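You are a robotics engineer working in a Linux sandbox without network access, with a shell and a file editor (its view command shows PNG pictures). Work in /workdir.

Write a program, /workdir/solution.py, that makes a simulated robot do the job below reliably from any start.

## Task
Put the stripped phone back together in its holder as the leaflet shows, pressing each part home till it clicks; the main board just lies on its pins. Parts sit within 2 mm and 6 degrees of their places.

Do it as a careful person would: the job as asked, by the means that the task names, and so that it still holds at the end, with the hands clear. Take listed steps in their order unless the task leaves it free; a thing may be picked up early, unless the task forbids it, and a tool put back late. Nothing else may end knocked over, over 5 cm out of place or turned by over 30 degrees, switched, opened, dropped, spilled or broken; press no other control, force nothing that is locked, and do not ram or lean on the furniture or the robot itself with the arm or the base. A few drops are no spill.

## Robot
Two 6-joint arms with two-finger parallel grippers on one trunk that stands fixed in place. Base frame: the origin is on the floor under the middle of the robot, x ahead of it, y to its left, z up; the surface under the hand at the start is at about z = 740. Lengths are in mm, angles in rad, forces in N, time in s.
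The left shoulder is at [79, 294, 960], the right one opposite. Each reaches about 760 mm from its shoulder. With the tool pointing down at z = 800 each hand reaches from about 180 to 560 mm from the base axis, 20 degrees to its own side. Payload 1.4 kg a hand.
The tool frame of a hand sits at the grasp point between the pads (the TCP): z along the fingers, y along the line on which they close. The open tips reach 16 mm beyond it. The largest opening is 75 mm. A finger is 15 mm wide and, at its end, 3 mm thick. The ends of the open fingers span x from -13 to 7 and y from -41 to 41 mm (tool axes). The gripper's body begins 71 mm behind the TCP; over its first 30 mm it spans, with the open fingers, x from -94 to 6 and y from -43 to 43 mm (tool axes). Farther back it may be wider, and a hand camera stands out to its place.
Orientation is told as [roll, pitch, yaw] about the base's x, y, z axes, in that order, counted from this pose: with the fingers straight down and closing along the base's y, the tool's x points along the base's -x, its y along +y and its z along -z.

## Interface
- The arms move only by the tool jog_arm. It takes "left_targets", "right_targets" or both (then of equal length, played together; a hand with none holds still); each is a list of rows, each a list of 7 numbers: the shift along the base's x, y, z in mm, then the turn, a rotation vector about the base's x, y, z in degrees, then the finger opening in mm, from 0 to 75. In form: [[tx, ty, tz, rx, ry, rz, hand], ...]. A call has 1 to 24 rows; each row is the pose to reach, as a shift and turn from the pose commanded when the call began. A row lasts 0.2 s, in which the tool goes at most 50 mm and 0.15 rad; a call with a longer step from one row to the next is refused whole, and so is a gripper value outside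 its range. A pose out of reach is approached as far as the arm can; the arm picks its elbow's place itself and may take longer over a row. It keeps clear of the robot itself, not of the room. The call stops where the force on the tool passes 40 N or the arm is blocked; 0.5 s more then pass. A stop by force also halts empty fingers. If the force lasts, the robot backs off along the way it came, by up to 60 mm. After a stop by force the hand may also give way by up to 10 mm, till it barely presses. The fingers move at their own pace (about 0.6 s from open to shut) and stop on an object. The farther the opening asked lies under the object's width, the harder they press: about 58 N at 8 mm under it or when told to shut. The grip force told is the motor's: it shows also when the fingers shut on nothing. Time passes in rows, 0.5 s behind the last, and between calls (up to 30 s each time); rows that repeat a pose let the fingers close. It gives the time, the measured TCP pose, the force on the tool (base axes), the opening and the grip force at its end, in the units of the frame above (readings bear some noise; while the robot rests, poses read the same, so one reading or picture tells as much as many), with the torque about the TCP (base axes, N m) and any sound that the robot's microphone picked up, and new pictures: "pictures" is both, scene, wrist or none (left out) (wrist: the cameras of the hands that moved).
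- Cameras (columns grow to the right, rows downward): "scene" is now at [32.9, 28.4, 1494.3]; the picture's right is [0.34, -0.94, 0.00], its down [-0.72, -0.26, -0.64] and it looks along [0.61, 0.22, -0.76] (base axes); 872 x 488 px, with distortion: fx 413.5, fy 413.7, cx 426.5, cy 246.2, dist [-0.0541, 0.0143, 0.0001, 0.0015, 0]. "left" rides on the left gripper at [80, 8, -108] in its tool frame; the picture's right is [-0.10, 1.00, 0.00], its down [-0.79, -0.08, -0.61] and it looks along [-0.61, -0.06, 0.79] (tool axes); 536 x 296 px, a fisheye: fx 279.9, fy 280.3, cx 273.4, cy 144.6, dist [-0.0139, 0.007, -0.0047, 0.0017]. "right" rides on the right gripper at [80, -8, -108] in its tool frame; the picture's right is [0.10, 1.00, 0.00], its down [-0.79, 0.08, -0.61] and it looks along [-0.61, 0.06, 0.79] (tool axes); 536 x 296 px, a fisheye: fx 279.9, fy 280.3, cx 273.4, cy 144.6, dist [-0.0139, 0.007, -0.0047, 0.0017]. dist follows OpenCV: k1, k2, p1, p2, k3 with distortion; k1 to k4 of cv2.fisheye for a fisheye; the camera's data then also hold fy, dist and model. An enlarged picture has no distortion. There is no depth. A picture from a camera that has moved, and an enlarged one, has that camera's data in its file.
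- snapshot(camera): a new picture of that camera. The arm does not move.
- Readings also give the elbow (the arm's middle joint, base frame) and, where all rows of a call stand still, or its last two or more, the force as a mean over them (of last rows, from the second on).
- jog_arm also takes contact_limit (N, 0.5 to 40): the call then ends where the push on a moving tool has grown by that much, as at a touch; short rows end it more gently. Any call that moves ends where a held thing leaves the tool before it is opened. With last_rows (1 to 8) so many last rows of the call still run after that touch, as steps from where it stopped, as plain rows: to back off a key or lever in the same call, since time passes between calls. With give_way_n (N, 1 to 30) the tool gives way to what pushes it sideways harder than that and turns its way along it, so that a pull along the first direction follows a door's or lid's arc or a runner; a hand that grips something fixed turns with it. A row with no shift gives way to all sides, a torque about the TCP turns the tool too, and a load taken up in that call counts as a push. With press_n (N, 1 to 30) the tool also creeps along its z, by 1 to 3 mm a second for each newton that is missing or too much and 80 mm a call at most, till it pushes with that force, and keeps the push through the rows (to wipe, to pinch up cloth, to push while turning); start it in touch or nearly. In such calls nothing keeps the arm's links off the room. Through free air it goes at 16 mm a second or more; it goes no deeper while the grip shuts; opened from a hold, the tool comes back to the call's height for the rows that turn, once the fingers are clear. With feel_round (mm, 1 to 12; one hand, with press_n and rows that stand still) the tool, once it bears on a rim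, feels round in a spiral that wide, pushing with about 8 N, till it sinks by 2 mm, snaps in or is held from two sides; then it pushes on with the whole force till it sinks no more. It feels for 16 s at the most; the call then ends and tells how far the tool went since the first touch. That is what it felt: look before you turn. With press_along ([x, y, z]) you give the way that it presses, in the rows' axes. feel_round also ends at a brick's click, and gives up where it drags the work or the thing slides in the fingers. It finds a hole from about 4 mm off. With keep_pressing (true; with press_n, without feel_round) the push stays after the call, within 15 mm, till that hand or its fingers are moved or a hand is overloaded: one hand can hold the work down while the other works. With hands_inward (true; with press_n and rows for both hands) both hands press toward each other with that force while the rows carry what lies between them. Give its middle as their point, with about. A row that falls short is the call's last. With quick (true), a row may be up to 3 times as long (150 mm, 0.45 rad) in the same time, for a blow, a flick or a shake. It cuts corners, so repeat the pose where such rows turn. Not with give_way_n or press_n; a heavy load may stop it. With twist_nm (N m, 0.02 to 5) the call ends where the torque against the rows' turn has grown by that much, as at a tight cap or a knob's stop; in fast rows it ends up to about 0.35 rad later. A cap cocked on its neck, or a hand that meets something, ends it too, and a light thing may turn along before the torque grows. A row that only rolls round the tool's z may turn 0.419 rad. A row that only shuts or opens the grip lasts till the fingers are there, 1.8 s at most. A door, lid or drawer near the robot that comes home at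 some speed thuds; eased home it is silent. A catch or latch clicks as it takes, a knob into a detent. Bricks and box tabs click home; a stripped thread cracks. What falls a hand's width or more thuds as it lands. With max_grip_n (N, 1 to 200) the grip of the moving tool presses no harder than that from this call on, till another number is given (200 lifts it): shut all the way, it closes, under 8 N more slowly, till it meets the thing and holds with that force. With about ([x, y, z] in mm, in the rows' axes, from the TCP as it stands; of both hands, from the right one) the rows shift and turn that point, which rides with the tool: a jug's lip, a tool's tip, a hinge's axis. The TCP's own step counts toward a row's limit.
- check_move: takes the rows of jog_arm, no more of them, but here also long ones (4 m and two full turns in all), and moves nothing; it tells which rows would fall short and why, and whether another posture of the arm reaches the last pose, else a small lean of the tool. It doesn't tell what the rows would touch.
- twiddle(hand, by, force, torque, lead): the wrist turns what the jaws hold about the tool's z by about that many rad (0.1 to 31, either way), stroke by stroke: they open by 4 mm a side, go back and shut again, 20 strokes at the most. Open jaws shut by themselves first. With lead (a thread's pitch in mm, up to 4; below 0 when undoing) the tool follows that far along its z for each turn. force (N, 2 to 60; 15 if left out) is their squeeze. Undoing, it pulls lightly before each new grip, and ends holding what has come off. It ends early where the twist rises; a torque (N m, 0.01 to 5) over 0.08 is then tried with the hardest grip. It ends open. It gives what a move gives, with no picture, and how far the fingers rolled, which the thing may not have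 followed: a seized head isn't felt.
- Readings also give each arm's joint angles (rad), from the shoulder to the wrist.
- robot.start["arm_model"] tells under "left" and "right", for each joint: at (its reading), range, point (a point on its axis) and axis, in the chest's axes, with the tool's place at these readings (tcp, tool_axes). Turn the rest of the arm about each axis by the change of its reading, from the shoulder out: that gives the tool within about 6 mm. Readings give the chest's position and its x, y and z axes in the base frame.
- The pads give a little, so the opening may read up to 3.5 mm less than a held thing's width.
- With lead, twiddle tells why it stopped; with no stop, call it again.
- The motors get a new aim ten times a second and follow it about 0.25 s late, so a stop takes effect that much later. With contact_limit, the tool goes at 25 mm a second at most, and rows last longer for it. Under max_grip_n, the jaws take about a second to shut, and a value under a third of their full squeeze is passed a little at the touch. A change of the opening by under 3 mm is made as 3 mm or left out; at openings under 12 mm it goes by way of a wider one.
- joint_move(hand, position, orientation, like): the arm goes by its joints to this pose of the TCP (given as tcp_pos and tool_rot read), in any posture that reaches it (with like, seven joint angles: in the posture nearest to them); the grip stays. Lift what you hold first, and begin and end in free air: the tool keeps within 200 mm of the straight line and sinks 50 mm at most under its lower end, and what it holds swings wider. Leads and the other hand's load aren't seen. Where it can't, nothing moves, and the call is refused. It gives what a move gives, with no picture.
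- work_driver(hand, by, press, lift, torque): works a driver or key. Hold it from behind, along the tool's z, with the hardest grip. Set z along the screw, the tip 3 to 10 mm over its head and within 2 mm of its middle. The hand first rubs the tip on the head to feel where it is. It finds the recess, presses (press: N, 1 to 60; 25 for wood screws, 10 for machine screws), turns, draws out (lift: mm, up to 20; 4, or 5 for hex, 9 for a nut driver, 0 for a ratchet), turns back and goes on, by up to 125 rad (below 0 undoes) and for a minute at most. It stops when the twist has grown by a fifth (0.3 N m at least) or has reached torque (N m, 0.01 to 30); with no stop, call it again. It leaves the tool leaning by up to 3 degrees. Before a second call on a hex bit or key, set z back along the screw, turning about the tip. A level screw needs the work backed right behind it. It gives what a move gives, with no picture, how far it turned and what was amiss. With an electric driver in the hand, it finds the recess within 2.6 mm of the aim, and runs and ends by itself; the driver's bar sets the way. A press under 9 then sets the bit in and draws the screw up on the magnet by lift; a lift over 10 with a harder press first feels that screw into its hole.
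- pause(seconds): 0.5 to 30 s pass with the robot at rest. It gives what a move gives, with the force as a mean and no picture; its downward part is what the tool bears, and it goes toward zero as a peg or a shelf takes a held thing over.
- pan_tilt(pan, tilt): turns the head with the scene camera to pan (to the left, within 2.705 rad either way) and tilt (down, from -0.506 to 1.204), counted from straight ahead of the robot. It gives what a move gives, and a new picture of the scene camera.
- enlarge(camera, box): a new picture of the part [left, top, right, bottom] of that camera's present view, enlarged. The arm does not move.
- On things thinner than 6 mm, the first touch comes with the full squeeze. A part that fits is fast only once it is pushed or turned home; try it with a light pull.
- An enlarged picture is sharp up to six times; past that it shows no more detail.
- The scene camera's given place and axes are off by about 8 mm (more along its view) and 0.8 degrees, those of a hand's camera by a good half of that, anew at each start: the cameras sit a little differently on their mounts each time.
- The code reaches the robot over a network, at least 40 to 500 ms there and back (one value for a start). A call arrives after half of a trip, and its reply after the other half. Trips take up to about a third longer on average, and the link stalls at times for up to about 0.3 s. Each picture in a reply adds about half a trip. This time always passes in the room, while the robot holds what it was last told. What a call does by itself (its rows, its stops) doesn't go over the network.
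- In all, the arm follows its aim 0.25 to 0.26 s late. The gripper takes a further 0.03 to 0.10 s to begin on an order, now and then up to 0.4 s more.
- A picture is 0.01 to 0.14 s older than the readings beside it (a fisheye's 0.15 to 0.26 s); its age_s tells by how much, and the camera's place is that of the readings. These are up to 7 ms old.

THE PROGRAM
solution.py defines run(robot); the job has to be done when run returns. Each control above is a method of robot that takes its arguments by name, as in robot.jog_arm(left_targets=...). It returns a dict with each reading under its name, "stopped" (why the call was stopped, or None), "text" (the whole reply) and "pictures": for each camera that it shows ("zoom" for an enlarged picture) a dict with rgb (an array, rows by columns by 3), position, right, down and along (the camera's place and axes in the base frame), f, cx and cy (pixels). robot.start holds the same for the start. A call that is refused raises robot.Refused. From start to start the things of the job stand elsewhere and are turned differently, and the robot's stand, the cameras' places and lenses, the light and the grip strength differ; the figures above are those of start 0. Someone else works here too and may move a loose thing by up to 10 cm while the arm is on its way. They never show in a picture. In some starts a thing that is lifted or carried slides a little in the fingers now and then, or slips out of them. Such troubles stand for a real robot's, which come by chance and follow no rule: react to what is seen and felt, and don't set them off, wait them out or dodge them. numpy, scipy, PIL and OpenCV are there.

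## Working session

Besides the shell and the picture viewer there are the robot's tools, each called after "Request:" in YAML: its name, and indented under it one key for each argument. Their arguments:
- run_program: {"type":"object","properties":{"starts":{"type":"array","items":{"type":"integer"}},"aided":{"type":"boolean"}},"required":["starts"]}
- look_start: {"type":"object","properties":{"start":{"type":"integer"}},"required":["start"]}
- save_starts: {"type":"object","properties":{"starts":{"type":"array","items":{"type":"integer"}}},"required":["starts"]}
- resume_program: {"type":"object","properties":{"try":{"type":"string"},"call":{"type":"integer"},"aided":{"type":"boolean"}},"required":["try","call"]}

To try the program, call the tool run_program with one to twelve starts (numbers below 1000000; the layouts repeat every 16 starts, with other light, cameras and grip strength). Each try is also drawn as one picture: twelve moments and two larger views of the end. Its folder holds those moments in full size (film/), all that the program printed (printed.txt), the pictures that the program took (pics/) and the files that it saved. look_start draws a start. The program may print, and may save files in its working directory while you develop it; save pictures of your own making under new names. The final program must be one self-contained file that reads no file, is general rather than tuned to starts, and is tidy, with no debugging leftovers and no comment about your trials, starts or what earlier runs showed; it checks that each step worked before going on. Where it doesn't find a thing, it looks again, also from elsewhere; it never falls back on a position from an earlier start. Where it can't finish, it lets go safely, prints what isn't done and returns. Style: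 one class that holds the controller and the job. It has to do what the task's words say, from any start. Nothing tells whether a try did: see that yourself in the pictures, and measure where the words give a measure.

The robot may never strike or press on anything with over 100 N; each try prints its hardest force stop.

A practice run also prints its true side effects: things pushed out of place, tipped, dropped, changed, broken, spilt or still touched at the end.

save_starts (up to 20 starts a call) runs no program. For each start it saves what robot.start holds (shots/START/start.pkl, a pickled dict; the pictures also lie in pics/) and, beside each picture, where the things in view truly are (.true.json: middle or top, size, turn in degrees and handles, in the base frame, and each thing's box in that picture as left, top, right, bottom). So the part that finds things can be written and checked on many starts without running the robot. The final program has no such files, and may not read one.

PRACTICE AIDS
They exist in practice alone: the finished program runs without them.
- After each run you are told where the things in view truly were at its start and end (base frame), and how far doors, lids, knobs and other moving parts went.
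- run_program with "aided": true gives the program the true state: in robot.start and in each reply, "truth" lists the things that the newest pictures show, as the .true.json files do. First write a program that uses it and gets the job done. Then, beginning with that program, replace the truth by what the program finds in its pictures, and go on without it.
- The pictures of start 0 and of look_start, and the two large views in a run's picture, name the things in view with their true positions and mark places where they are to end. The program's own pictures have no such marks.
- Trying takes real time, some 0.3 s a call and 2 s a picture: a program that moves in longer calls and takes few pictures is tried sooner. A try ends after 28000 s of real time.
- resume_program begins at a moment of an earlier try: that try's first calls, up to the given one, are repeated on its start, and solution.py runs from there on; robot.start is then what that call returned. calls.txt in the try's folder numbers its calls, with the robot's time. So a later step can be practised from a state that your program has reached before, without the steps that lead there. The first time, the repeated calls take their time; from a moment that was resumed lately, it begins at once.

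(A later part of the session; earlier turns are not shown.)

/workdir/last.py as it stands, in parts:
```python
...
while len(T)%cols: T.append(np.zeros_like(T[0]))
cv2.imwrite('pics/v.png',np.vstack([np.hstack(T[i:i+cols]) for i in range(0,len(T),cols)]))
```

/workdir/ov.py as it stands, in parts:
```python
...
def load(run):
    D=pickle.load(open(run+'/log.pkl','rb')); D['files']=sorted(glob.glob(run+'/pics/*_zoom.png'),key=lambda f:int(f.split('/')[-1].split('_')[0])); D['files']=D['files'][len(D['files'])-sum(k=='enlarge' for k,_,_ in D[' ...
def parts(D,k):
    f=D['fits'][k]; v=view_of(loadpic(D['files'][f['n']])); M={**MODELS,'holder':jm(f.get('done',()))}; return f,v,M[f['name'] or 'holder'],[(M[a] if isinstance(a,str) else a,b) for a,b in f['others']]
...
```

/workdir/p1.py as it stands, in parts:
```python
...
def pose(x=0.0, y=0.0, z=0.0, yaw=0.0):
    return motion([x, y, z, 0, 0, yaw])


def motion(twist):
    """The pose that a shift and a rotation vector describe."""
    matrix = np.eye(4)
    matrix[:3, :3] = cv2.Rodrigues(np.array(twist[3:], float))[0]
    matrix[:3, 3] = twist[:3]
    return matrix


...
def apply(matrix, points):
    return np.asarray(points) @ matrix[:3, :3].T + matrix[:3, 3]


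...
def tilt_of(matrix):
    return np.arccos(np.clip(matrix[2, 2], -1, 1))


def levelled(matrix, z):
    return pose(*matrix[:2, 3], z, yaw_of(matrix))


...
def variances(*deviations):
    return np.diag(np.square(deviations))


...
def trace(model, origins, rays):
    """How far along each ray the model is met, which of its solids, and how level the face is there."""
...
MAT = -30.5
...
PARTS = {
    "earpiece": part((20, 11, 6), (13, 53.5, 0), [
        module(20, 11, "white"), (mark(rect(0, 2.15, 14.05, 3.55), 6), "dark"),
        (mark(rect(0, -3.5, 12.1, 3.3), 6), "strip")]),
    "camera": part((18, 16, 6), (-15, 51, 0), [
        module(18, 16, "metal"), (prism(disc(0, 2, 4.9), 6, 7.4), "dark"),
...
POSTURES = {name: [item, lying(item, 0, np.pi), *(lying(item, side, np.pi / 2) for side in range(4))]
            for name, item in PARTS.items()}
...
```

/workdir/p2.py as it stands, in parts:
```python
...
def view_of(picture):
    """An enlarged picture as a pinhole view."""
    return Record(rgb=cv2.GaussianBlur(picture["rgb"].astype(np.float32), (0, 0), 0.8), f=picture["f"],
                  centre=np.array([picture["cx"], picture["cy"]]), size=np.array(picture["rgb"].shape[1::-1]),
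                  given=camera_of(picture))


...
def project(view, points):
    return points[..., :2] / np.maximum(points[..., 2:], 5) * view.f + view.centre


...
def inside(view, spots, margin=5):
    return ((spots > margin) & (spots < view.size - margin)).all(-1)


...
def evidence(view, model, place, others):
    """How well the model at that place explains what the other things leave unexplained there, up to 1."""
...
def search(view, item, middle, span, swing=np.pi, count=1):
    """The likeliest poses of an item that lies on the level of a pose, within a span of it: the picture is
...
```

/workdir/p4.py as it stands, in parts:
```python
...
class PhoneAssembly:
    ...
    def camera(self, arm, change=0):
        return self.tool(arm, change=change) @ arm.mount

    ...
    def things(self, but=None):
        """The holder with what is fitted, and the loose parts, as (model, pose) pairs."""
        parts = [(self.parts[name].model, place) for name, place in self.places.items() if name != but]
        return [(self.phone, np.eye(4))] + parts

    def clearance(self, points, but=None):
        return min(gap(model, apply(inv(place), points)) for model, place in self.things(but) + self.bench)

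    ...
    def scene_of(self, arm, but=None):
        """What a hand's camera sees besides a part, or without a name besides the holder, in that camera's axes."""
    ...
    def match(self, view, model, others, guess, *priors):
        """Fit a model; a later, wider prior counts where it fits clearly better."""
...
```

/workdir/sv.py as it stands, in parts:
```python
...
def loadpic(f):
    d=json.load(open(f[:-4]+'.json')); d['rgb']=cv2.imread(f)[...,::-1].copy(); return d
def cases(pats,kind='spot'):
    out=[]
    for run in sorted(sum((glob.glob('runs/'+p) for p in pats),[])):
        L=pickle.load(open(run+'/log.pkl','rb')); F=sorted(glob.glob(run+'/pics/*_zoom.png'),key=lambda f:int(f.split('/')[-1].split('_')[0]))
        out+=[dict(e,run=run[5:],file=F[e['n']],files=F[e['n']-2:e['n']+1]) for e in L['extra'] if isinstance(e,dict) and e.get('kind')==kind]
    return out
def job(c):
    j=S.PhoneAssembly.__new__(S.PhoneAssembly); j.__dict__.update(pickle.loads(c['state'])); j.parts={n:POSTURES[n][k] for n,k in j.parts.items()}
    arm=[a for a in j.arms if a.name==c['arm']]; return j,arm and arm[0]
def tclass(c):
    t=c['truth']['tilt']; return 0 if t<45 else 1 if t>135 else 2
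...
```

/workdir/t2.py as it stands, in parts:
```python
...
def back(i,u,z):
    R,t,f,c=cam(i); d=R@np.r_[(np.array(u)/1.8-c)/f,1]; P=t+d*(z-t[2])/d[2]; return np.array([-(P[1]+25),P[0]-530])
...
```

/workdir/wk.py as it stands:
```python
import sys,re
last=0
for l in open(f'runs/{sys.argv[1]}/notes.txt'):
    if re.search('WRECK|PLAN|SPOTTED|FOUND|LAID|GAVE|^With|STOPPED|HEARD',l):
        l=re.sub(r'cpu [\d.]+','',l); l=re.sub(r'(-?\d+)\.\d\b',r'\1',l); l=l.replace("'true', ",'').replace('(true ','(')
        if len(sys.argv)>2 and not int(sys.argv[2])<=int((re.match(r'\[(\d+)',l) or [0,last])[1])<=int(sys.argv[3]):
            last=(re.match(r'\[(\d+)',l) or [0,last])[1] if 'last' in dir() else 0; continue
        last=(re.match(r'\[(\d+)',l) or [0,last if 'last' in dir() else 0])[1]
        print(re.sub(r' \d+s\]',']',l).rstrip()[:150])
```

```bash
cd /workdir; cat > sv1.py <<'E'
from sv import *
C=[c for c in cases(['041*']) if c['name']=='shield']
ims=[]
for i,c in enumerate(C):
    print(i,c['run'],c['call'],c['truth']['centre'],c['truth']['tilt'])
sel=list(range(0,len(C),max(1,len(C)//20)))[:20]
for i in sel:
    c=C[i]; im=cv2.imread(c['file']); im=cv2.resize(im,(320,320)); cv2.putText(im,f"{i} t{c['truth']['tilt']}",(5,20),0,0.6,(0,0,255),2); ims.append(im)
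while len(ims)%5: ims.append(0*ims[0])
cv2.imwrite('pics/v.png',np.vstack([np.hstack(ims[k:k+5]) for k in range(0,len(ims),5)]))
E
python3 sv1.py
```

```text
0 041_start0 1736 [444.0, 105.0, 755.0] 90
1 041_start0 1760 [449.0, -170.0, 748.0] 180
2 041_start0 1833 [565.0, -24.0, 781.0] 180
3 041_start0 1851 [555.0, -24.0, 782.0] 178
4 041_start0 1859 [555.0, -24.0, 782.0] 178
5 041_start0 1867 [555.0, -24.0, 782.0] 178
6 041_start0 1876 [555.0, -24.0, 782.0] 178
7 041_start0 1880 [555.0, -24.0, 782.0] 178
8 041_start0 1884 [555.0, -24.0, 782.0] 178
9 041_start0 1888 [555.0, -24.0, 782.0] 178
10 041_start0 1892 [555.0, -24.0, 782.0] 178
11 041_start0 1902 [555.0, -24.0, 782.0] 178
12 041_start0 1911 [555.0, -24.0, 782.0] 178
13 041_start0 1988 [555.0, -24.0, 782.0] 178
14 041_start0 1996 [555.0, -24.0, 782.0] 178
15 041_start0 2005 [555.0, -24.0, 782.0] 178
16 041_start0 2011 [555.0, -24.0, 782.0] 178
17 041_start0 2015 [555.0, -24.0, 782.0] 178
18 041_start0 2051 [555.0, -24.0, 782.0] 178
19 041_start0 2068 [555.0, -24.0, 782.0] 178
20 041_start0 2074 [555.0, -24.0, 782.0] 178
21 041_start13 944 [446.0, 105.0, 755.0] 90
22 041_start13 965 [450.0, -170.0, 748.0] 180
23 041_start14 1283 [446.0, 57.0, 755.0] 90
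24 041_start14 1309 [450.0, -222.0, 748.0] 180
25 041_start8 1507 [444.0, 105.0, 755.0] 90
26 041_start8 1511 [444.0, 105.0, 755.0] 90
27 041_start8 1529 [444.0, 105.0, 755.0] 90
28 041_start8 1549 [444.0, 105.0, 755.0] 90
29 041_start8 1574 [452.0, -151.0, 748.0] 180
30 041_start8 1578 [452.0, -151.0, 748.0] 180
31 041_start8 1582 [452.0, -151.0, 748.0] 180
32 041_start8 1603 [482.0, -105.0, 748.0] 0
33 041_start8 1661 [560.0, -27.0, 779.0] 0
34 041_start8 1684 [560.0, -27.0, 779.0] 0
35 041_start8 1692 [560.0, -27.0, 779.0] 0
36 041_start8 1700 [560.0, -27.0, 779.0] 0
37 041_start8 1705 [560.0, -27.0, 779.0] 0
38 041_start8 1710 [560.0, -27.0, 779.0] 0
39 041_start8 1728 [560.0, -27.0, 779.0] 0
40 041_start8 1734 [560.0, -27.0, 779.0] 0
41 041_start8 1739 [560.0, -27.0, 779.0] 0
42 041_start8 1743 [560.0, -27.0, 779.0] 0
43 041_start8 1751 [560.0, -27.0, 779.0] 0
44 041_start8 1758 [560.0, -27.0, 779.0] 0
45 041_start8 1778 [560.0, -27.0, 779.0] 0
46 041_start8 1798 [560.0, -27.0, 779.0] 0
47 041_start8 1807 [560.0, -27.0, 779.0] 0
48 041_start8 1815 [560.0, -27.0, 779.0] 0
```

View /workdir/pics/v.png

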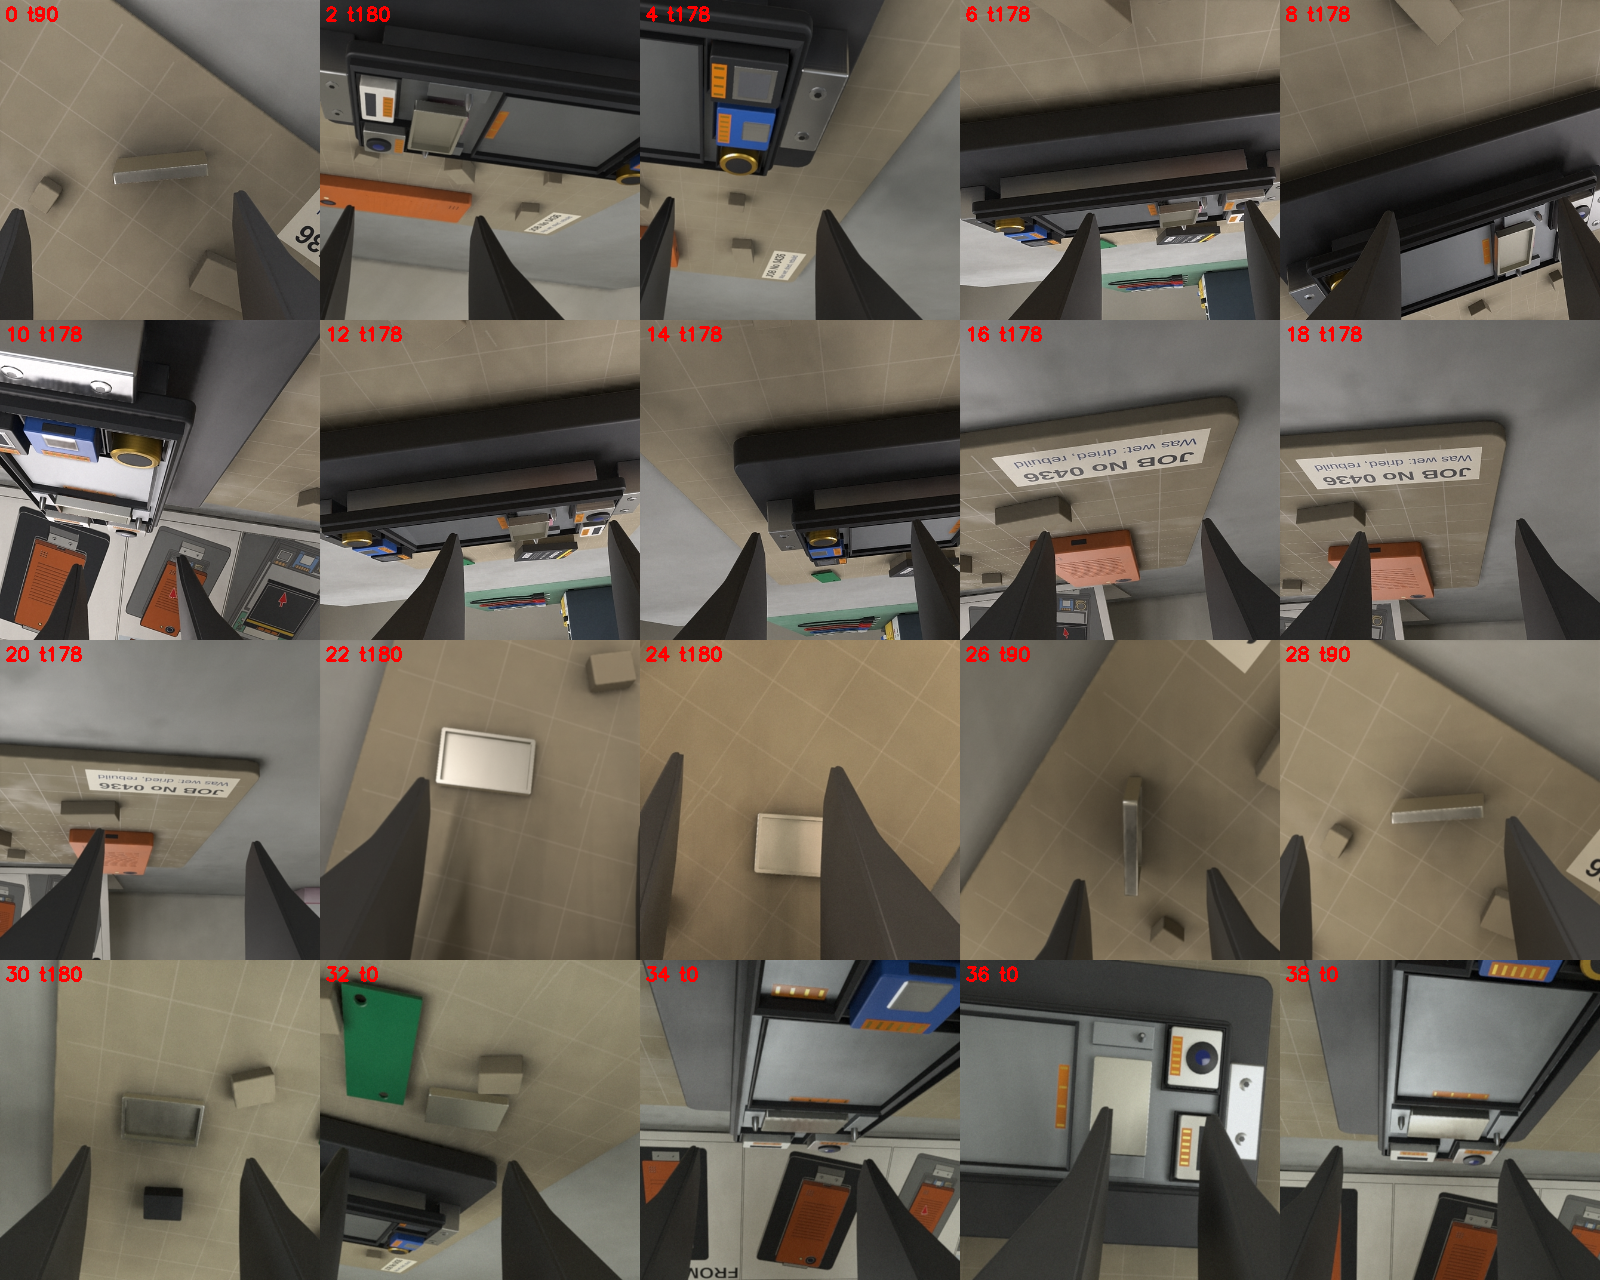

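```bash
cd /workdir; cat > sv2.py <<'E'
from sv import *
import collections
def truep(c):
    x,y,z=c['truth']['centre']; return np.array([-(y+(75 if c['run'].endswith('14') else 25)),x-531,z-776.5])
def heights(j,name,item,place,margin):
    reach=item.size[:2]/2+margin
    x,y=np.meshgrid(*(np.linspace(-s,s,3+int(s/3)) for s in reach))
    above=apply(levelled(place,100),np.c_[x.ravel(),y.ravel(),np.zeros(x.size)])
    return 100-np.min([trace(m,apply(inv(t),above),np.tile(-t[2,:3],(x.size,1)))[0] for m,t in j.things(name)+j.bench],axis=0)
def rested(j,name,item,place,eye):
    ray=(place[:3,3]-eye)/(place[2,3]-eye[2])
    for z in np.arange(10,MAT-8,-2):
        there=pose(*ray*(z-place[2,3]))@place
        g=heights(j,name,item,there,-2).max()
        if g>z-1: break
    g=min(g,z+2)
    return levelled(pose(*ray*(g-place[2,3]))@place,g)
def flatly(item,seen):
    ray=inv(seen)[:3,3]/norm(seen[:3,3])
    s=variances(1.5,1.5,0.5,0.015,0.015,0.08 if item.turns else 1e-3); s[:3,:3]+=2*np.outer(ray,ray); return s
def work(c):
    j,arm=job(c); name=c['name']; view=view_of(loadpic(c['file'])); cam=j.camera(arm); back=inv(cam); scene=j.scene_of(arm,name); place=j.places[name]
    out=[]; t0=time.process_time()
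    for k,item in enumerate(POSTURES[name]):
        def tried(guess,kind):
            r=j.match(view,item.model,scene,guess,(flatly if kind=='flat' else loosely)(item,guess))
            e=evidence(view,item.model,r.place,scene); real=cam@r.place
            x,y=np.meshgrid(*(np.linspace(-s,s,3+int(s/3)) for s in item.size[:2]/2))
            rest=j.clearance(apply(real,np.c_[x.ravel(),y.ravel(),0*x.ravel()]),name)
            d=dict(k=k,kind=kind,share=r.share,count=r.count,e=e,real=real,rest=rest,rough=np.ptp(heights(j,name,item,real,2)),cur=item is j.parts[name],
                   worth=r.share*min(1,r.count/45)+0.5*e,centre=apply(real@item.frame,[0,0,PARTS[name].size[2]/2]),tilt=np.degrees(tilt_of(real@item.frame)))
            out.append(d); return d
        level=max(place[2,3],MAT-6) if tilt_of(place)<0.05 else heights(j,name,item,place,-2).max()
        G=[g for _,g in search(view,item,back@levelled(place,level),(35,35),count=3)]+[back@place]*(item is j.parts[name])
        F=sorted((tried(back@rested(j,name,item,cam@g,cam[:3,3]),'flat') for g in G),key=lambda d:-d['worth'])
        top=pose(z=item.size[2])
        if F[0]['share']<0.88:
            for a in (1.57,3.14,-1.57): tried(back@F[0]['real']@pose(yaw=a),'flat')
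        L=sorted((tried(g,'loose') for g in G),key=lambda d:-d['worth'])
        if L[0]['share']<0.88:
            for turn in [(0.5,0,0),(-0.5,0,0),(0,0.5,0),(0,-0.5,0),(0,0,1.57),(0,0,3.14),(0,0,-1.57)]:
                tried(back@L[0]['real']@top@motion([0,0,0,*turn])@inv(top),'loose')
    return dict(run=c['run'],call=c['call'],name=name,file=c['file'],truth=c['truth'],true=truep(c),out=out,cpu=time.process_time()-t0,vis=c['vis'],misses=len(j.misses))
if __name__=='__main__':
    C=cases(sys.argv[2:]); seen=collections.Counter(); D=[]
    for c in C:
        j,arm=job(c); view=view_of(loadpic(c['file'])); p=apply(inv(j.camera(arm)),truep(c))
        c['vis']=bool(inside(view,project(view,p),20)) and norm((truep(c)-j.places[c['name']][:3,3])[:2])<40
        key=(c['run'],c['name'],tuple(np.round(np.array(c['truth']['centre'])/4)),tclass(c),c['vis'])
        seen[key]+=1
        if seen[key]<=(2 if c['vis'] else 1): D.append(c)
    print(len(C),len(D),sum(c['vis'] for c in D),flush=True)
    with mp.Pool(2) as P: R=P.map(work,D,1)
    pickle.dump(R,open(sys.argv[1],'wb')); print('cpu',np.mean([r['cpu'] for r in R]))
E
OMP_NUM_THREADS=1 OPENBLAS_NUM_THREADS=1 timeout 570 python3 sv2.py sv2.pkl '041*'
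```

```text
228 155 148
```

```bash
cd /workdir; (OMP_NUM_THREADS=1 OPENBLAS_NUM_THREADS=1 nohup python3 sv2.py sv2.pkl '041*' > sv2.out 2>&1 &); awk '/^\[699 /,/^\[754 /' runs/041_start0/notes.txt | grep -v posture | cut -c1-200 | head -60; awk '/^\[685 /,/^\[699 /' runs/041_start0/notes.txt | cut -c1-200
```

```text
[699 1295s]   gripped [(18.1, 0.0), (18.1, 0.0)] [9.2 -3.5 21.8 4.2 -3.3 -0.2]
With the motor: the fingers did not take it squarely.
[699 1295s] -- step motor
[699 1295s] WRECK motor left 90 -42 0.79 drop 9.29 to [154.4 -82.1 -15.2 116.4 20.5 -116.4] cpu 2.78
[702 1300s]     fit#71 motor 0.15 100 [0.8 0.2 -0.1 0.0 0.0 0.0] sd [0.08 0.11 0.91]
[703 1300s]     fit#72 motor/2 0.79 42 [-0.3 0.0 -3.0 -0.9 -1.4 0.3] sd [0.79 0.16 2.41]
[703 1300s] SPOTTED motor 2 [-118.3 -59.5 -34.5 -8.8 -5.4 -74.7] tilt 10 (true [473.0, 92.0, 752.0] -165.00 90 [744.0, 761.0])
[703 1300s] -- step motor
[703 1300s] WRECK motor left 0 18 0.63 drop 3.88 to [-139.8 -80.2 -24.1 -25.6 70.4 -124.6] cpu 1.12
[707 1318s]     fit#73 motor/2 0.89 56 [1.6 2.1 1.3 2.7 -0.9 -0.8] sd [0.14 0.91 0.97]
[707 1318s] SPOTTED motor 2 [-116.8 -60.0 -33.6 -7.0 -7.9 -75.2] tilt 10 (true [473.0, 92.0, 752.0] -165.00 90 [744.0, 761.0])
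[709 1320s]   lined 2 [-3.4 4.0 19.4 0.2 2.0 0.6]
[715 1327s]   lined 6 [0.3 -0.4 0.9 -2.4 3.6 -0.6]
[718 1332s] STOPPED stopped in row 2 (left hand): the held thing left the tool; the commanded pose is now the measured one [0.0, 3.8]
[718 1332s]   gripped [(13.0, 0.1), (0.0, 0.1)] [1.9 -1.5 5.5 -2.6 3.5 -0.6]
With the motor: the left arm was stopped.
[718 1332s] -- step motor
[721 1335s] -- step motor
[721 1335s] WRECK motor left 0 18 0.63 drop 3.88 to [-139.8 -80.2 -24.1 -25.6 70.4 -124.6] cpu 1.07
[725 1340s]     fit#74 motor/2 0.93 58 [2.0 0.5 0.6 0.1 0.7 -2.0] sd [0.12 0.98 0.91]
[725 1340s] SPOTTED motor 2 [-116.0 -61.2 -33.1 -6.4 -7.5 -77.2] tilt 9 (true [471.0, 90.0, 752.0] -168.00 90 [744.0, 759.0])
[725 1340s]   lined 0 [-3.5 4.3 17.7 0.7 1.4 1.7]
[730 1346s]   lined 5 [-1.8 -0.7 0.1 1.6 1.0 0.4]
[735 1354s]   gripped [(18.1, 0.1), (18.1, 0.2)] [-4.1 1.6 20.2 2.6 2.4 0.4]
With the motor: the fingers did not take it squarely.
[735 1354s] -- step motor
[735 1354s] WRECK motor left 0 18 0.63 drop 3.88 to [-139.8 -80.2 -24.1 -25.6 70.4 -124.6] cpu 1.11
[738 1358s]     fit#75 motor/2 0.93 58 [-0.9 0.5 0.6 -0.3 -1.5 -5.8] sd [0.17 1.01 0.89]
[738 1358s] SPOTTED motor 2 [-115.8 -60.5 -32.8 -7.4 -8.9 -82.8] tilt 11 (true [472.0, 90.0, 752.0] -174.00 90 [743.0, 760.0])
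[742 1363s]   lined 4 [-3.6 2.4 14.2 2.3 3.3 2.2]
[746 1367s]   lined 4 [0.5 0.7 0.3 0.1 2.2 -0.5]
[751 1374s]   gripped [(18.5, 0.1), (18.5, 0.0)] [-2.6 4.6 16.6 1.1 4.1 -0.7]
With the motor: the fingers did not take it squarely.
[751 1374s] -- step motor
[751 1374s] WRECK motor left 0 18 0.63 drop 3.88 to [-139.8 -80.2 -24.1 -25.6 70.4 -124.6] cpu 1.07
[754 1378s]     fit#76 motor/2 0.93 59 [-1.0 -0.6 0.3 -0.4 0.9 -1.1] sd [0.12 0.95 0.93]
[685 1268s] -- step charging port
[685 1268s] -- step motor
[685 1268s] WRECK motor left 90 -42 0.79 drop 9.29 to [154.4 -82.1 -15.2 116.4 20.5 -116.4] cpu 2.60
[689 1281s]     fit#70 motor 0.98 100 [-1.2 -2.2 -1.0 0.0 0.0 0.1] sd [0.07 0.04 0.94]
[689 1281s] SPOTTED motor 0 [-105.2 -56.3 -22.5 0.0 -0.0 -0.0] tilt 0 (true [475.0, 80.0, 757.0] -90.00 0 [754.0, 760.0])
[691 1284s]   lined 2 [5.8 0.2 11.8 0.2 -1.4 0.1]
[694 1287s]   lined 3 [-0.3 -1.1 -0.3 4.9 -0.5 -0.2]
[699 1295s]   gripped [(18.1, 0.0), (18.1, 0.0)] [9.2 -3.5 21.8 4.2 -3.3 -0.2]
```

```bash
cd /workdir; python3 wk.py 041_start0 1150 1420 | head -70
```

```text
[1156] FOUND main board 1  [223 -65 -30 0 0 7] ([468, -249, 748] -81.00 180 [746, 750])
[1156] PLAN main board right 90 -42 1.19 posture 1 LANDS 0 from [223 -65 -30 0 0 7] to [175 -66 10 121 44 -88]
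[1159] SPOTTED main board 1 [226 -66 -30 0 0 9] tilt 0 ([468, -249, 748] -81.00 180 [746, 750])
With the main board: the fingers did not take it squarely.
[1172] PLAN main board right 90 -42 1.19 posture 1 LANDS 0 from [226 -66 -30 0 0 9] to [175 -66 10 121 44 -88]
[1175] SPOTTED main board 1 [225 -66 -30 -0 -0 9] tilt 0 ([468, -249, 748] -81.00 180 [746, 750])
With the main board: the fingers did not take it squarely.
[1185] PLAN main board right 90 -42 1.19 posture 1 LANDS 0 from [225 -66 -30 -0 -0 9] to [175 -66 10 121 44 -88]
[1188] SPOTTED main board 1 [226 -66 -30 -0 0 9] tilt 0 ([468, -249, 748] -81.00 180 [746, 750])
With the main board: the fingers did not take it squarely.
[1201] PLAN main board right 90 -42 1.19 posture 1 LANDS 0 from [226 -66 -30 -0 0 9] to [175 -66 10 121 44 -88]
[1204] SPOTTED main board 1 [226 -66 -30 -0 -0 9] tilt 0 ([468, -249, 748] -81.00 180 [746, 750])
With the main board: the fingers did not take it squarely.
[1213] PLAN main board right 90 -42 1.19 posture 1 LANDS 0 from [226 -66 -30 -0 -0 9] to [175 -66 10 121 44 -88]
[1216] SPOTTED main board 1 [226 -66 -30 -0 0 9] tilt 0 ([468, -249, 748] -81.00 180 [746, 750])
With the main board: the fingers did not take it squarely.
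[1226] PLAN main board right 90 -42 1.19 posture 1 LANDS 0 from [226 -66 -30 -0 0 9] to [175 -66 10 121 44 -88]
[1229] SPOTTED main board 1 [227 -66 -30 -0 0 9] tilt 0 ([468, -249, 748] -81.00 180 [746, 750])
With the main board: the fingers did not take it squarely.
[1243] PLAN main board right 90 -42 1.22 posture 1 LANDS 0 from [227 -66 -30 -0 0 9] to [175 -66 10 121 44 -88]
[1246] SPOTTED main board 1 [227 -66 -30 -0 0 9] tilt 0 ([468, -249, 748] -81.00 180 [746, 750])
With the main board: the fingers did not take it squarely.
[1263] PLAN main board right 90 -42 1.24 posture 1 LANDS 0 from [227 -66 -30 -0 0 9] to [175 -66 10 121 44 -88]
[1266] SPOTTED main board 1 [226 -66 -30 -0 0 9] tilt 0 ([468, -249, 748] -81.00 180 [746, 750])
[1270] STOPPED stopped in row 2 (right hand): the force on the tool passed its limit at 40 N (the readings are from after the stop); the commanded pos
With the main board: the right arm was stopped.
[1273] PLAN main board right 90 -42 1.23 posture 1 LANDS 0 from [226 -66 -30 -0 0 9] to [175 -66 10 121 44 -88]
[1276] SPOTTED main board 1 [227 -66 -30 -0 0 8] tilt 0 ([468, -249, 748] -81.00 180 [746, 750])
With the main board: the fingers did not take it squarely.
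[1295] PLAN main board right 90 -42 1.29 posture 1 LANDS 0 from [227 -66 -30 -0 0 8] to [175 -66 10 121 44 -88]
[1298] SPOTTED main board 1 [227 -66 -30 -0 0 8] tilt 0 ([468, -249, 748] -81.00 180 [746, 750])
With the main board: the fingers did not take it squarely.
[1310] PLAN main board right 90 -42 1.32 posture 1 LANDS 0 from [227 -66 -30 -0 0 8] to [175 -66 10 121 44 -88]
[1313] SPOTTED main board 1 [227 -66 -30 -0 0 8] tilt 0 ([468, -249, 748] -81.00 180 [746, 750])
With the main board: the fingers did not take it squarely.
[1328] PLAN main board right 90 -42 1.34 posture 1 LANDS 0 from [227 -66 -30 -0 0 8] to [175 -66 10 121 44 -88]
[1331] SPOTTED main board 1 [227 -66 -30 -0 0 9] tilt 0 ([468, -249, 748] -81.00 180 [746, 750])
With the main board: the fingers did not take it squarely.
[1344] PLAN main board right 90 -42 1.38 posture 1 LANDS 0 from [227 -66 -30 -0 0 9] to [175 -66 10 121 44 -88]
[1347] SPOTTED main board 1 [227 -66 -30 -0 0 8] tilt 1 ([468, -249, 748] -81.00 180 [746, 750])
With the main board: the fingers did not take it squarely.
[1356] PLAN main board right 90 -42 1.38 posture 1 LANDS 0 from [227 -66 -30 -0 0 8] to [175 -66 10 121 44 -88]
[1359] SPOTTED main board 1 [227 -66 -30 -0 0 9] tilt 1 ([468, -249, 748] -81.00 180 [746, 750])
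With the main board: the fingers did not take it squarely.
[1369] PLAN main board right 90 -42 1.42 posture 1 LANDS 0 from [227 -66 -30 -0 0 9] to [175 -66 10 121 44 -88]
[1372] SPOTTED main board 1 [227 -66 -30 -0 0 8] tilt 1 ([468, -249, 748] -81.00 180 [746, 750])
With the main board: the fingers did not take it squarely.
[1383] PLAN main board right 90 -42 1.43 posture 1 LANDS 0 from [227 -66 -30 -0 0 8] to [175 -66 10 121 44 -88]
[1386] SPOTTED main board 1 [227 -66 -30 -0 0 8] tilt 1 ([468, -249, 748] -81.00 180 [746, 750])
With the main board: the fingers did not take it squarely.
[1396] PLAN main board right 90 -42 1.44 posture 1 LANDS 0 from [227 -66 -30 -0 0 8] to [175 -66 10 121 44 -88]
[1399] SPOTTED main board 1 [227 -66 -30 -0 0 8] tilt 1 ([468, -249, 748] -81.00 180 [746, 750])
With the main board: the fingers did not take it squarely.
[1409] PLAN main board right 90 -42 1.44 posture 1 LANDS 0 from [227 -66 -30 -0 0 8] to [175 -66 10 121 44 -88]
[1412] SPOTTED main board 1 [227 -66 -30 -0 0 9] tilt 1 ([468, -249, 748] -81.00 180 [746, 750])
With the main board: the fingers did not take it squarely.
```

```bash
cd /workdir; awk '/^\[1159 /,/^\[1216 /' runs/041_start0/notes.txt | grep -v "posture\|fit#\|step" | cut -c1-200 | head -40; awk '/^\[1266 /,/^\[1273 /' runs/041_start0/notes.txt | grep -v "posture\|fit#\|step" | cut -c1-250; python3 - <<'E'
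import pickle
L=pickle.load(open('runs/041_start0/log.pkl','rb'))['log']
for i in list(range(1164,1172))+list(range(1178,1185))+list(range(1266,1270))+list(range(694,699)):
    k,kw,r=L[i]; h='right' if 'right_targets' in kw else 'left'
    print(i+1,k,kw.get(h+'_targets',[[0]*7])[-1][6],r[h+'_opening'],r[h+'_gripper_force'],r[h+'_contact_force'],r[h+'_tcp_pos'],[ (t['centre'],t['tilt']) for t in r.get('truth') or [] if t['name'] in('main board',)])
E
```

```text
[1159 2083s] SPOTTED main board 1 [226.1 -66.8 -30.5 0.0 0.0 9.1] tilt 0 (true [468.0, -249.0, 748.0] -81.00 180 [746.0, 750.0])
[1161 2092s]   lined 2 [10.8 6.0 24.8 0.6 -2.5 -1.9]
[1165 2096s]   lined 4 [3.1 2.9 6.7 1.7 -0.9 -0.4]
[1166 2098s]   down [2.6 1.9 5.7 1.5 -0.7 -0.4] [-6.2, -3.7, 8.0]
[1172 2107s]   gripped [(27.9, 0.0), (27.9, 0.1)] [7.2 3.7 12.8 1.8 -1.7 -0.3]
With the main board: the fingers did not take it squarely.
[1175 2113s] SPOTTED main board 1 [225.8 -66.9 -30.5 -0.0 -0.0 9.3] tilt 0 (true [468.0, -249.0, 748.0] -81.00 180 [746.0, 750.0])
[1175 2113s]   lined 0 [8.4 3.3 15.4 1.4 -2.2 -0.3]
[1179 2117s]   lined 4 [3.7 2.4 7.6 1.5 -0.8 -0.7]
[1180 2119s]   down [3.4 0.7 7.3 0.8 -0.7 -0.6] [-5.6, -3.1, 9.3]
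[1185 2128s]   gripped [(0.0, 13.1), (27.9, 0.4)] [3.2 1.1 8.9 0.7 -0.7 -0.7]
With the main board: the fingers did not take it squarely.
[1188 2133s] SPOTTED main board 1 [226.3 -66.7 -30.5 -0.1 0.0 9.1] tilt 0 (true [468.0, -249.0, 748.0] -81.00 180 [746.0, 750.0])
[1188 2133s]   lined 0 [7.3 4.2 16.8 1.2 -2.5 -0.4]
[1195 2141s]   lined 7 [4.5 1.5 8.8 1.0 -1.0 -0.5]
[1196 2143s]   down [4.3 0.3 8.1 0.4 -0.9 -0.4] [-6.1, -2.2, 11.7]
[1201 2151s]   gripped [(0.0, 14.5), (27.9, 0.0)] [5.2 0.4 9.7 0.5 -1.1 -0.3]
With the main board: the fingers did not take it squarely.
[1204 2156s] SPOTTED main board 1 [226.3 -66.8 -30.5 -0.1 -0.0 9.2] tilt 0 (true [468.0, -249.0, 748.0] -81.00 180 [746.0, 750.0])
[1204 2156s]   lined 0 [8.9 3.0 17.3 1.0 -2.5 -0.1]
[1207 2160s]   lined 3 [4.1 1.4 8.2 1.1 -1.2 -0.6]
[1208 2162s]   down [3.8 0.9 7.3 0.6 -1.0 -0.4] [-5.5, -2.0, 11.5]
[1213 2170s]   gripped [(0.0, 15.6), (27.9, 0.1)] [4.4 0.9 9.0 0.6 -1.1 -0.4]
With the main board: the fingers did not take it squarely.
[1266 2247s] SPOTTED main board 1 [226.3 -66.7 -30.5 -0.3 0.1 9.1] tilt 0 (true [468.0, -249.0, 748.0] -81.00 180 [746.0, 750.0])
[1269 2250s]   lined 3 [7.1 3.3 13.8 0.6 -2.5 0.3]
[1270 2251s] STOPPED stopped in row 2 (right hand): the force on the tool passed its limit at 40 N (the readings are from after the stop); the commanded pose is now the measured one [71.4, 48.1]
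[1270 2251s]   lined 1 [4.3 1.0 9.1 -0.2 -1.9 0.2]
With the main board: the right arm was stopped.
1165 jog_arm 48.0 47.9 0.1 [-2.1, -1.5, 0.2] [465.5, -222.9, 771.3] [([468.0, -249.0, 748.0], 180)]
1166 jog_arm 48.0 47.9 0.0 [-6.2, -3.7, 8.0] [465.2, -223.9, 770.3] [([468.0, -249.0, 748.0], 180)]
1167 jog_arm 48.0 47.9 0.0 [-3.3, -2.0, 2.1] [465.8, -223.3, 771.2] [([468.0, -249.0, 748.0], 180)]
1168 jog_arm 25.8 25.8 0.1 [0.1, 0.3, 1.1] [466.0, -223.3, 771.3] [([468.0, -249.0, 748.0], 180)]
1169 jog_arm 22.8 22.9 0.1 [0.0, -0.5, 0.2] [466.0, -223.3, 771.3] [([468.0, -249.0, 748.0], 180)]
1170 jog_arm 0.0 0.0 14.5 [0.0, -0.1, 0.5] [466.0, -223.3, 771.3] [([468.0, -249.0, 748.0], 180)]
1171 jog_arm 28.0 27.9 0.0 [-0.8, -0.2, -0.3] [466.0, -223.3, 771.3] [([468.0, -249.0, 748.0], 180)]
1172 jog_arm 28.0 27.9 0.1 [0.3, -0.3, -1.1] [469.1, -221.5, 777.4] [([468.0, -249.0, 748.0], 180)]
1179 jog_arm 48.0 48.1 0.1 [-1.3, -1.2, -1.0] [466.1, -222.8, 772.1] [([468.0, -249.0, 748.0], 180)]
1180 jog_arm 48.0 47.9 0.1 [-5.6, -3.1, 9.3] [466.1, -224.3, 771.7] [([468.0, -249.0, 748.0], 180)]
1181 jog_arm 48.0 47.9 0.0 [0.9, 2.7, 2.1] [466.7, -224.3, 772.9] [([468.0, -249.0, 748.0], 180)]
1182 jog_arm 25.8 25.8 0.0 [1.2, 1.4, 0.0] [466.8, -224.2, 772.9] [([468.0, -249.0, 748.0], 180)]
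1183 jog_arm 22.8 22.9 0.0 [0.2, -0.1, 0.2] [467.0, -224.4, 772.8] [([468.0, -249.0, 748.0], 180)]
1184 jog_arm 0.0 0.0 13.1 [1.0, 1.5, -0.6] [466.9, -224.2, 772.8] [([468.0, -249.0, 748.0], 180)]
1185 jog_arm 28.0 27.9 0.4 [1.8, 2.0, 1.1] [465.8, -224.0, 773.3] [([468.0, -249.0, 748.0], 180)]
1267 jog_arm 48.0 48.1 0.0 [1.6, 1.4, 0.6] [469.4, -221.0, 778.5] [([468.0, -249.0, 748.0], 180)]
1268 jog_arm 48.0 48.1 0.1 [-0.3, -0.6, -0.1] [469.3, -221.6, 778.4] [([468.0, -249.0, 748.0], 180)]
1269 jog_arm 48.0 48.1 0.1 [1.1, 1.1, 0.0] [469.4, -221.7, 778.4] [([468.0, -249.0, 748.0], 180)]
1270 jog_arm 48.0 48.1 0.0 [-1.2, 0.0, 1.3] [467.1, -224.2, 773.6] [([468.0, -249.0, 748.0], 180)]
695 jog_arm 15.8 16.2 0.0 [0.0, -0.3, 1.1] [474.7, 79.8, 772.3] [([464.0, 155.0, 756.0], 0)]
696 jog_arm 12.8 13.2 0.1 [-0.1, 0.0, 0.0] [474.6, 79.7, 772.3] [([464.0, 155.0, 756.0], 0)]
697 jog_arm 0.0 0.0 13.4 [1.0, 0.5, 0.5] [474.8, 79.5, 772.8] [([464.0, 155.0, 756.0], 0)]
698 jog_arm 18.0 18.1 0.0 [-0.6, 0.1, 0.0] [474.9, 79.9, 772.8] [([464.0, 155.0, 756.0], 0)]
699 jog_arm 18.0 18.1 0.0 [-0.9, -0.3, 0.3] [483.3, 77.9, 794.0] [([464.0, 155.0, 756.0], 0)]
```

```bash
cd /workdir; python3 wk.py 041_start8 2>/dev/null | grep -n "main board" | head -40 | cut -c1-170; echo; python3 wk.py 041_start14 2>/dev/null | grep "main board" | head -20 | cut -c1-170; cat sv2.out
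```

```text
216:[1278] WRECK main board left 90 -42 1.18 drop 16.99 to [133 -64 9 121 44 -88]
217:[1282] SPOTTED main board 0 [-184 -70 -22 -0 0 9] tilt 0 ([465, 155, 756] -80.00 0 [754, 758])
219:With the main board: it has slipped out of the fingers.
220:[1303] FOUND main board 1  [158 -13 -28 0 0 67] ([519, -186, 753] 159.00 162 [744, 763])
221:[1303] PLAN main board right 90 42 1.92 posture 1 LANDS 0 from [158 -13 -28 -0 -0 -112] to [154 -46 12 37 -102 27]
222:[1306] SPOTTED main board 1 [160 -12 -24 18 12 -110] tilt 18 ([519, -186, 753] 159.00 162 [744, 763])
223:[1306] PLAN main board right 90 30 1.94 posture 1  from [160 -12 -24 18 12 -110] to [158 -39 -30 0 0 0]
224:With the main board: it is not where it was.
225:[1316] FOUND main board 1  [159 -14 -22 0 0 67] ([519, -186, 753] 159.00 162 [744, 763])
226:[1316] PLAN main board right 270 42 1.92 posture 1 LANDS 0 from [159 -14 -22 0 0 67] to [154 -46 12 121 44 -88]
227:With the main board: it is not where it was.
228:[1324] FOUND main board 0  [134 -61 -30 0 0 39] ([520, -121, 748] 100.00 180 [746, 750])
229:[1324] PLAN main board right 0 30 6.89 posture 0  from [134 -61 -30 0 0 39] to [0 28 2 0 0 0]
230:With the main board: it is not where it was.
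231:[1332] FOUND main board 0  [134 -61 -30 0 0 39] ([520, -121, 748] 100.00 180 [746, 750])
232:[1332] PLAN main board right 0 30 7.49 posture 0  from [134 -61 -30 0 0 39] to [0 28 2 0 0 0]
233:With the main board: it is not where it was.
234:[1340] FOUND main board 1  [95 -12 -30 0 0 7] ([520, -121, 748] 100.00 180 [746, 750])
235:[1340] PLAN main board left 90 42 2.09 posture 1 LANDS 0 from [95 -12 -30 -0 -0 -172] to [-141 -72 12 121 -44 88]
236:With the main board: it is not where it was.
237:[1350] FOUND main board 0  [134 -61 -30 0 0 39] ([520, -121, 748] 100.00 180 [746, 750])
238:[1350] PLAN main board right 0 30 6.89 posture 0  from [134 -61 -30 0 0 39] to [0 28 2 0 0 0]
239:With the main board: it is not where it was.
240:[1358] FOUND main board 1  [95 -12 -30 0 0 7] ([520, -121, 748] 100.00 180 [746, 750])
241:[1358] PLAN main board left 90 42 1.92 posture 1 LANDS 0 from [95 -12 -30 -0 -0 -172] to [-132 -65 12 121 -44 88]
242:[1362] SPOTTED main board 2 [70 -35 -30 20 -13 -81] tilt 23 ([520, -121, 748] 100.00 180 [746, 750])
243:[1362] PLAN main board right 0 -18 0.18 posture 2 LANDS 0 from [70 -35 -30 20 -13 -81] to [192 -30 -27 55 -32 -54]
244:[1368] SPOTTED main board 1 [100 -6 -30 -0 -0 -169] tilt 0 ([520, -121, 748] 100.00 180 [746, 750])
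245:[1368] PLAN main board left 90 42 1.92 posture 1 LANDS 0 from [100 -6 -30 -0 -0 -169] to [-132 -65 12 121 -44 88]
246:With the main board: it is not where it was.
247:[1380] FOUND main board 0  [-259 -0 -20 0 0 -75] ([520, -121, 748] 100.00 180 [746, 750])
248:[1380] PLAN main board left 0 38 5.84 posture 0  from [-259 -0 -20 0 0 -75] to [0 28 2 0 0 0]
249:With the main board: it is not where it was.
250:[1388] FOUND main board 0  [-8 -86 -10 0 0 -15] ([520, -121, 748] 100.00 180 [746, 750])
251:[1388] PLAN main board right 0 30 1.30 posture 0  from [-8 -86 -10 0 0 -15] to [0 28 2 0 0 0]
252:With the main board: it is not where it was.
253:[1396] FOUND main board 0  [134 -61 -30 0 0 39] ([520, -121, 748] 100.00 180 [746, 750])
254:[1396] PLAN main board right 0 30 7.49 posture 0  from [134 -61 -30 0 0 39] to [0 28 2 0 0 0]
255:With the main board: it is not where it was.
256:[1404] FOUND main board 0  [81 -12 -30 -0 -0 -172] ([520, -121, 748] 100.00 180 [746, 750])

[1058] WRECK main board left 270 42 1.91 drop 18.60 to [-120 -79 11 55 96 -40]
[1062] SPOTTED main board 0 [-180 -65 -22 0 -0 9] tilt 0 ([464, 105, 756] -80.00 0 [754, 758])
[1084] PLAN main board left 90 -42 1.19 posture 1 LANDS 0 from [-121 -77 -30 0 0 120] to [-131 -59 10 106 61 -77]
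[1087] SPOTTED main board 1 [-88 -87 -30 0 0 161] tilt 0 ([444, 15, 748] 71.00 180 [746, 750])
[1087] PLAN main board left 90 42 1.92 posture 1 LANDS 0 from [-88 -87 -30 0 0 161] to [-131 -59 12 106 -61 77]
[1090] SPOTTED main board 1 [-89 -86 -30 -0 0 161] tilt 0 ([444, 15, 748] 71.00 180 [746, 750])
[1111] PLAN main board right 0 18 7.46 posture 0  from [-121 -77 -30 0 0 -60] to [0 28 2 0 0 0]
[1116] SPOTTED main board 0 [-154 -86 -30 -0 -0 -131] tilt 0 ([442, 77, 748] 139.00 0 [746, 750])
[1116] PLAN main board right 90 22 11.21 posture 0  from [-154 -86 -30 -0 -0 -131] to [0 28 2 0 0 0]
[1119] SPOTTED main board 0 [-155 -86 -30 -0 0 -131] tilt 0 ([442, 77, 748] 139.00 0 [746, 750])
With the main board: it is out of reach.
[1125] FOUND main board 0  [-153 -88 -30 -0 -0 -135] ([442, 77, 748] 139.00 0 [746, 750])
[1125] PLAN main board right 90 18 12.48 posture 0  from [-153 -88 -30 -0 -0 -135] to [0 28 2 0 0 0]
[1128] SPOTTED main board 0 [-158 -83 -30 -0 -0 -131] tilt 0 ([442, 77, 748] 139.00 0 [746, 750])
With the main board: it is out of reach.
[1133] FOUND main board 0  [-153 -88 -30 -0 -0 -135] ([442, 77, 748] 139.00 0 [746, 750])
[1133] PLAN main board right 90 18 13.09 posture 0  from [-153 -88 -30 -0 -0 -135] to [0 28 2 0 0 0]
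[1136] SPOTTED main board 0 [-156 -85 -30 -0 -0 -131] tilt 0 ([442, 77, 748] 139.00 0 [746, 750])
With the main board: it is out of reach.
[1142] FOUND main board 0  [-153 -88 -30 -0 -0 -135] ([442, 77, 748] 139.00 0 [746, 750])
228 155 148
```

```bash
cd /workdir; sleep 420; cat sv2.out
```

```text
228 155 148
```

```bash
cd /workdir; sleep 500; cat sv2.out; ps aux | grep sv2 | head -3
```

```text
228 155 148
cpu 8.718623572683871
agent    14840  0.0  0.0   4320  2616 ?        S    02:41   0:00 grep sv2
```

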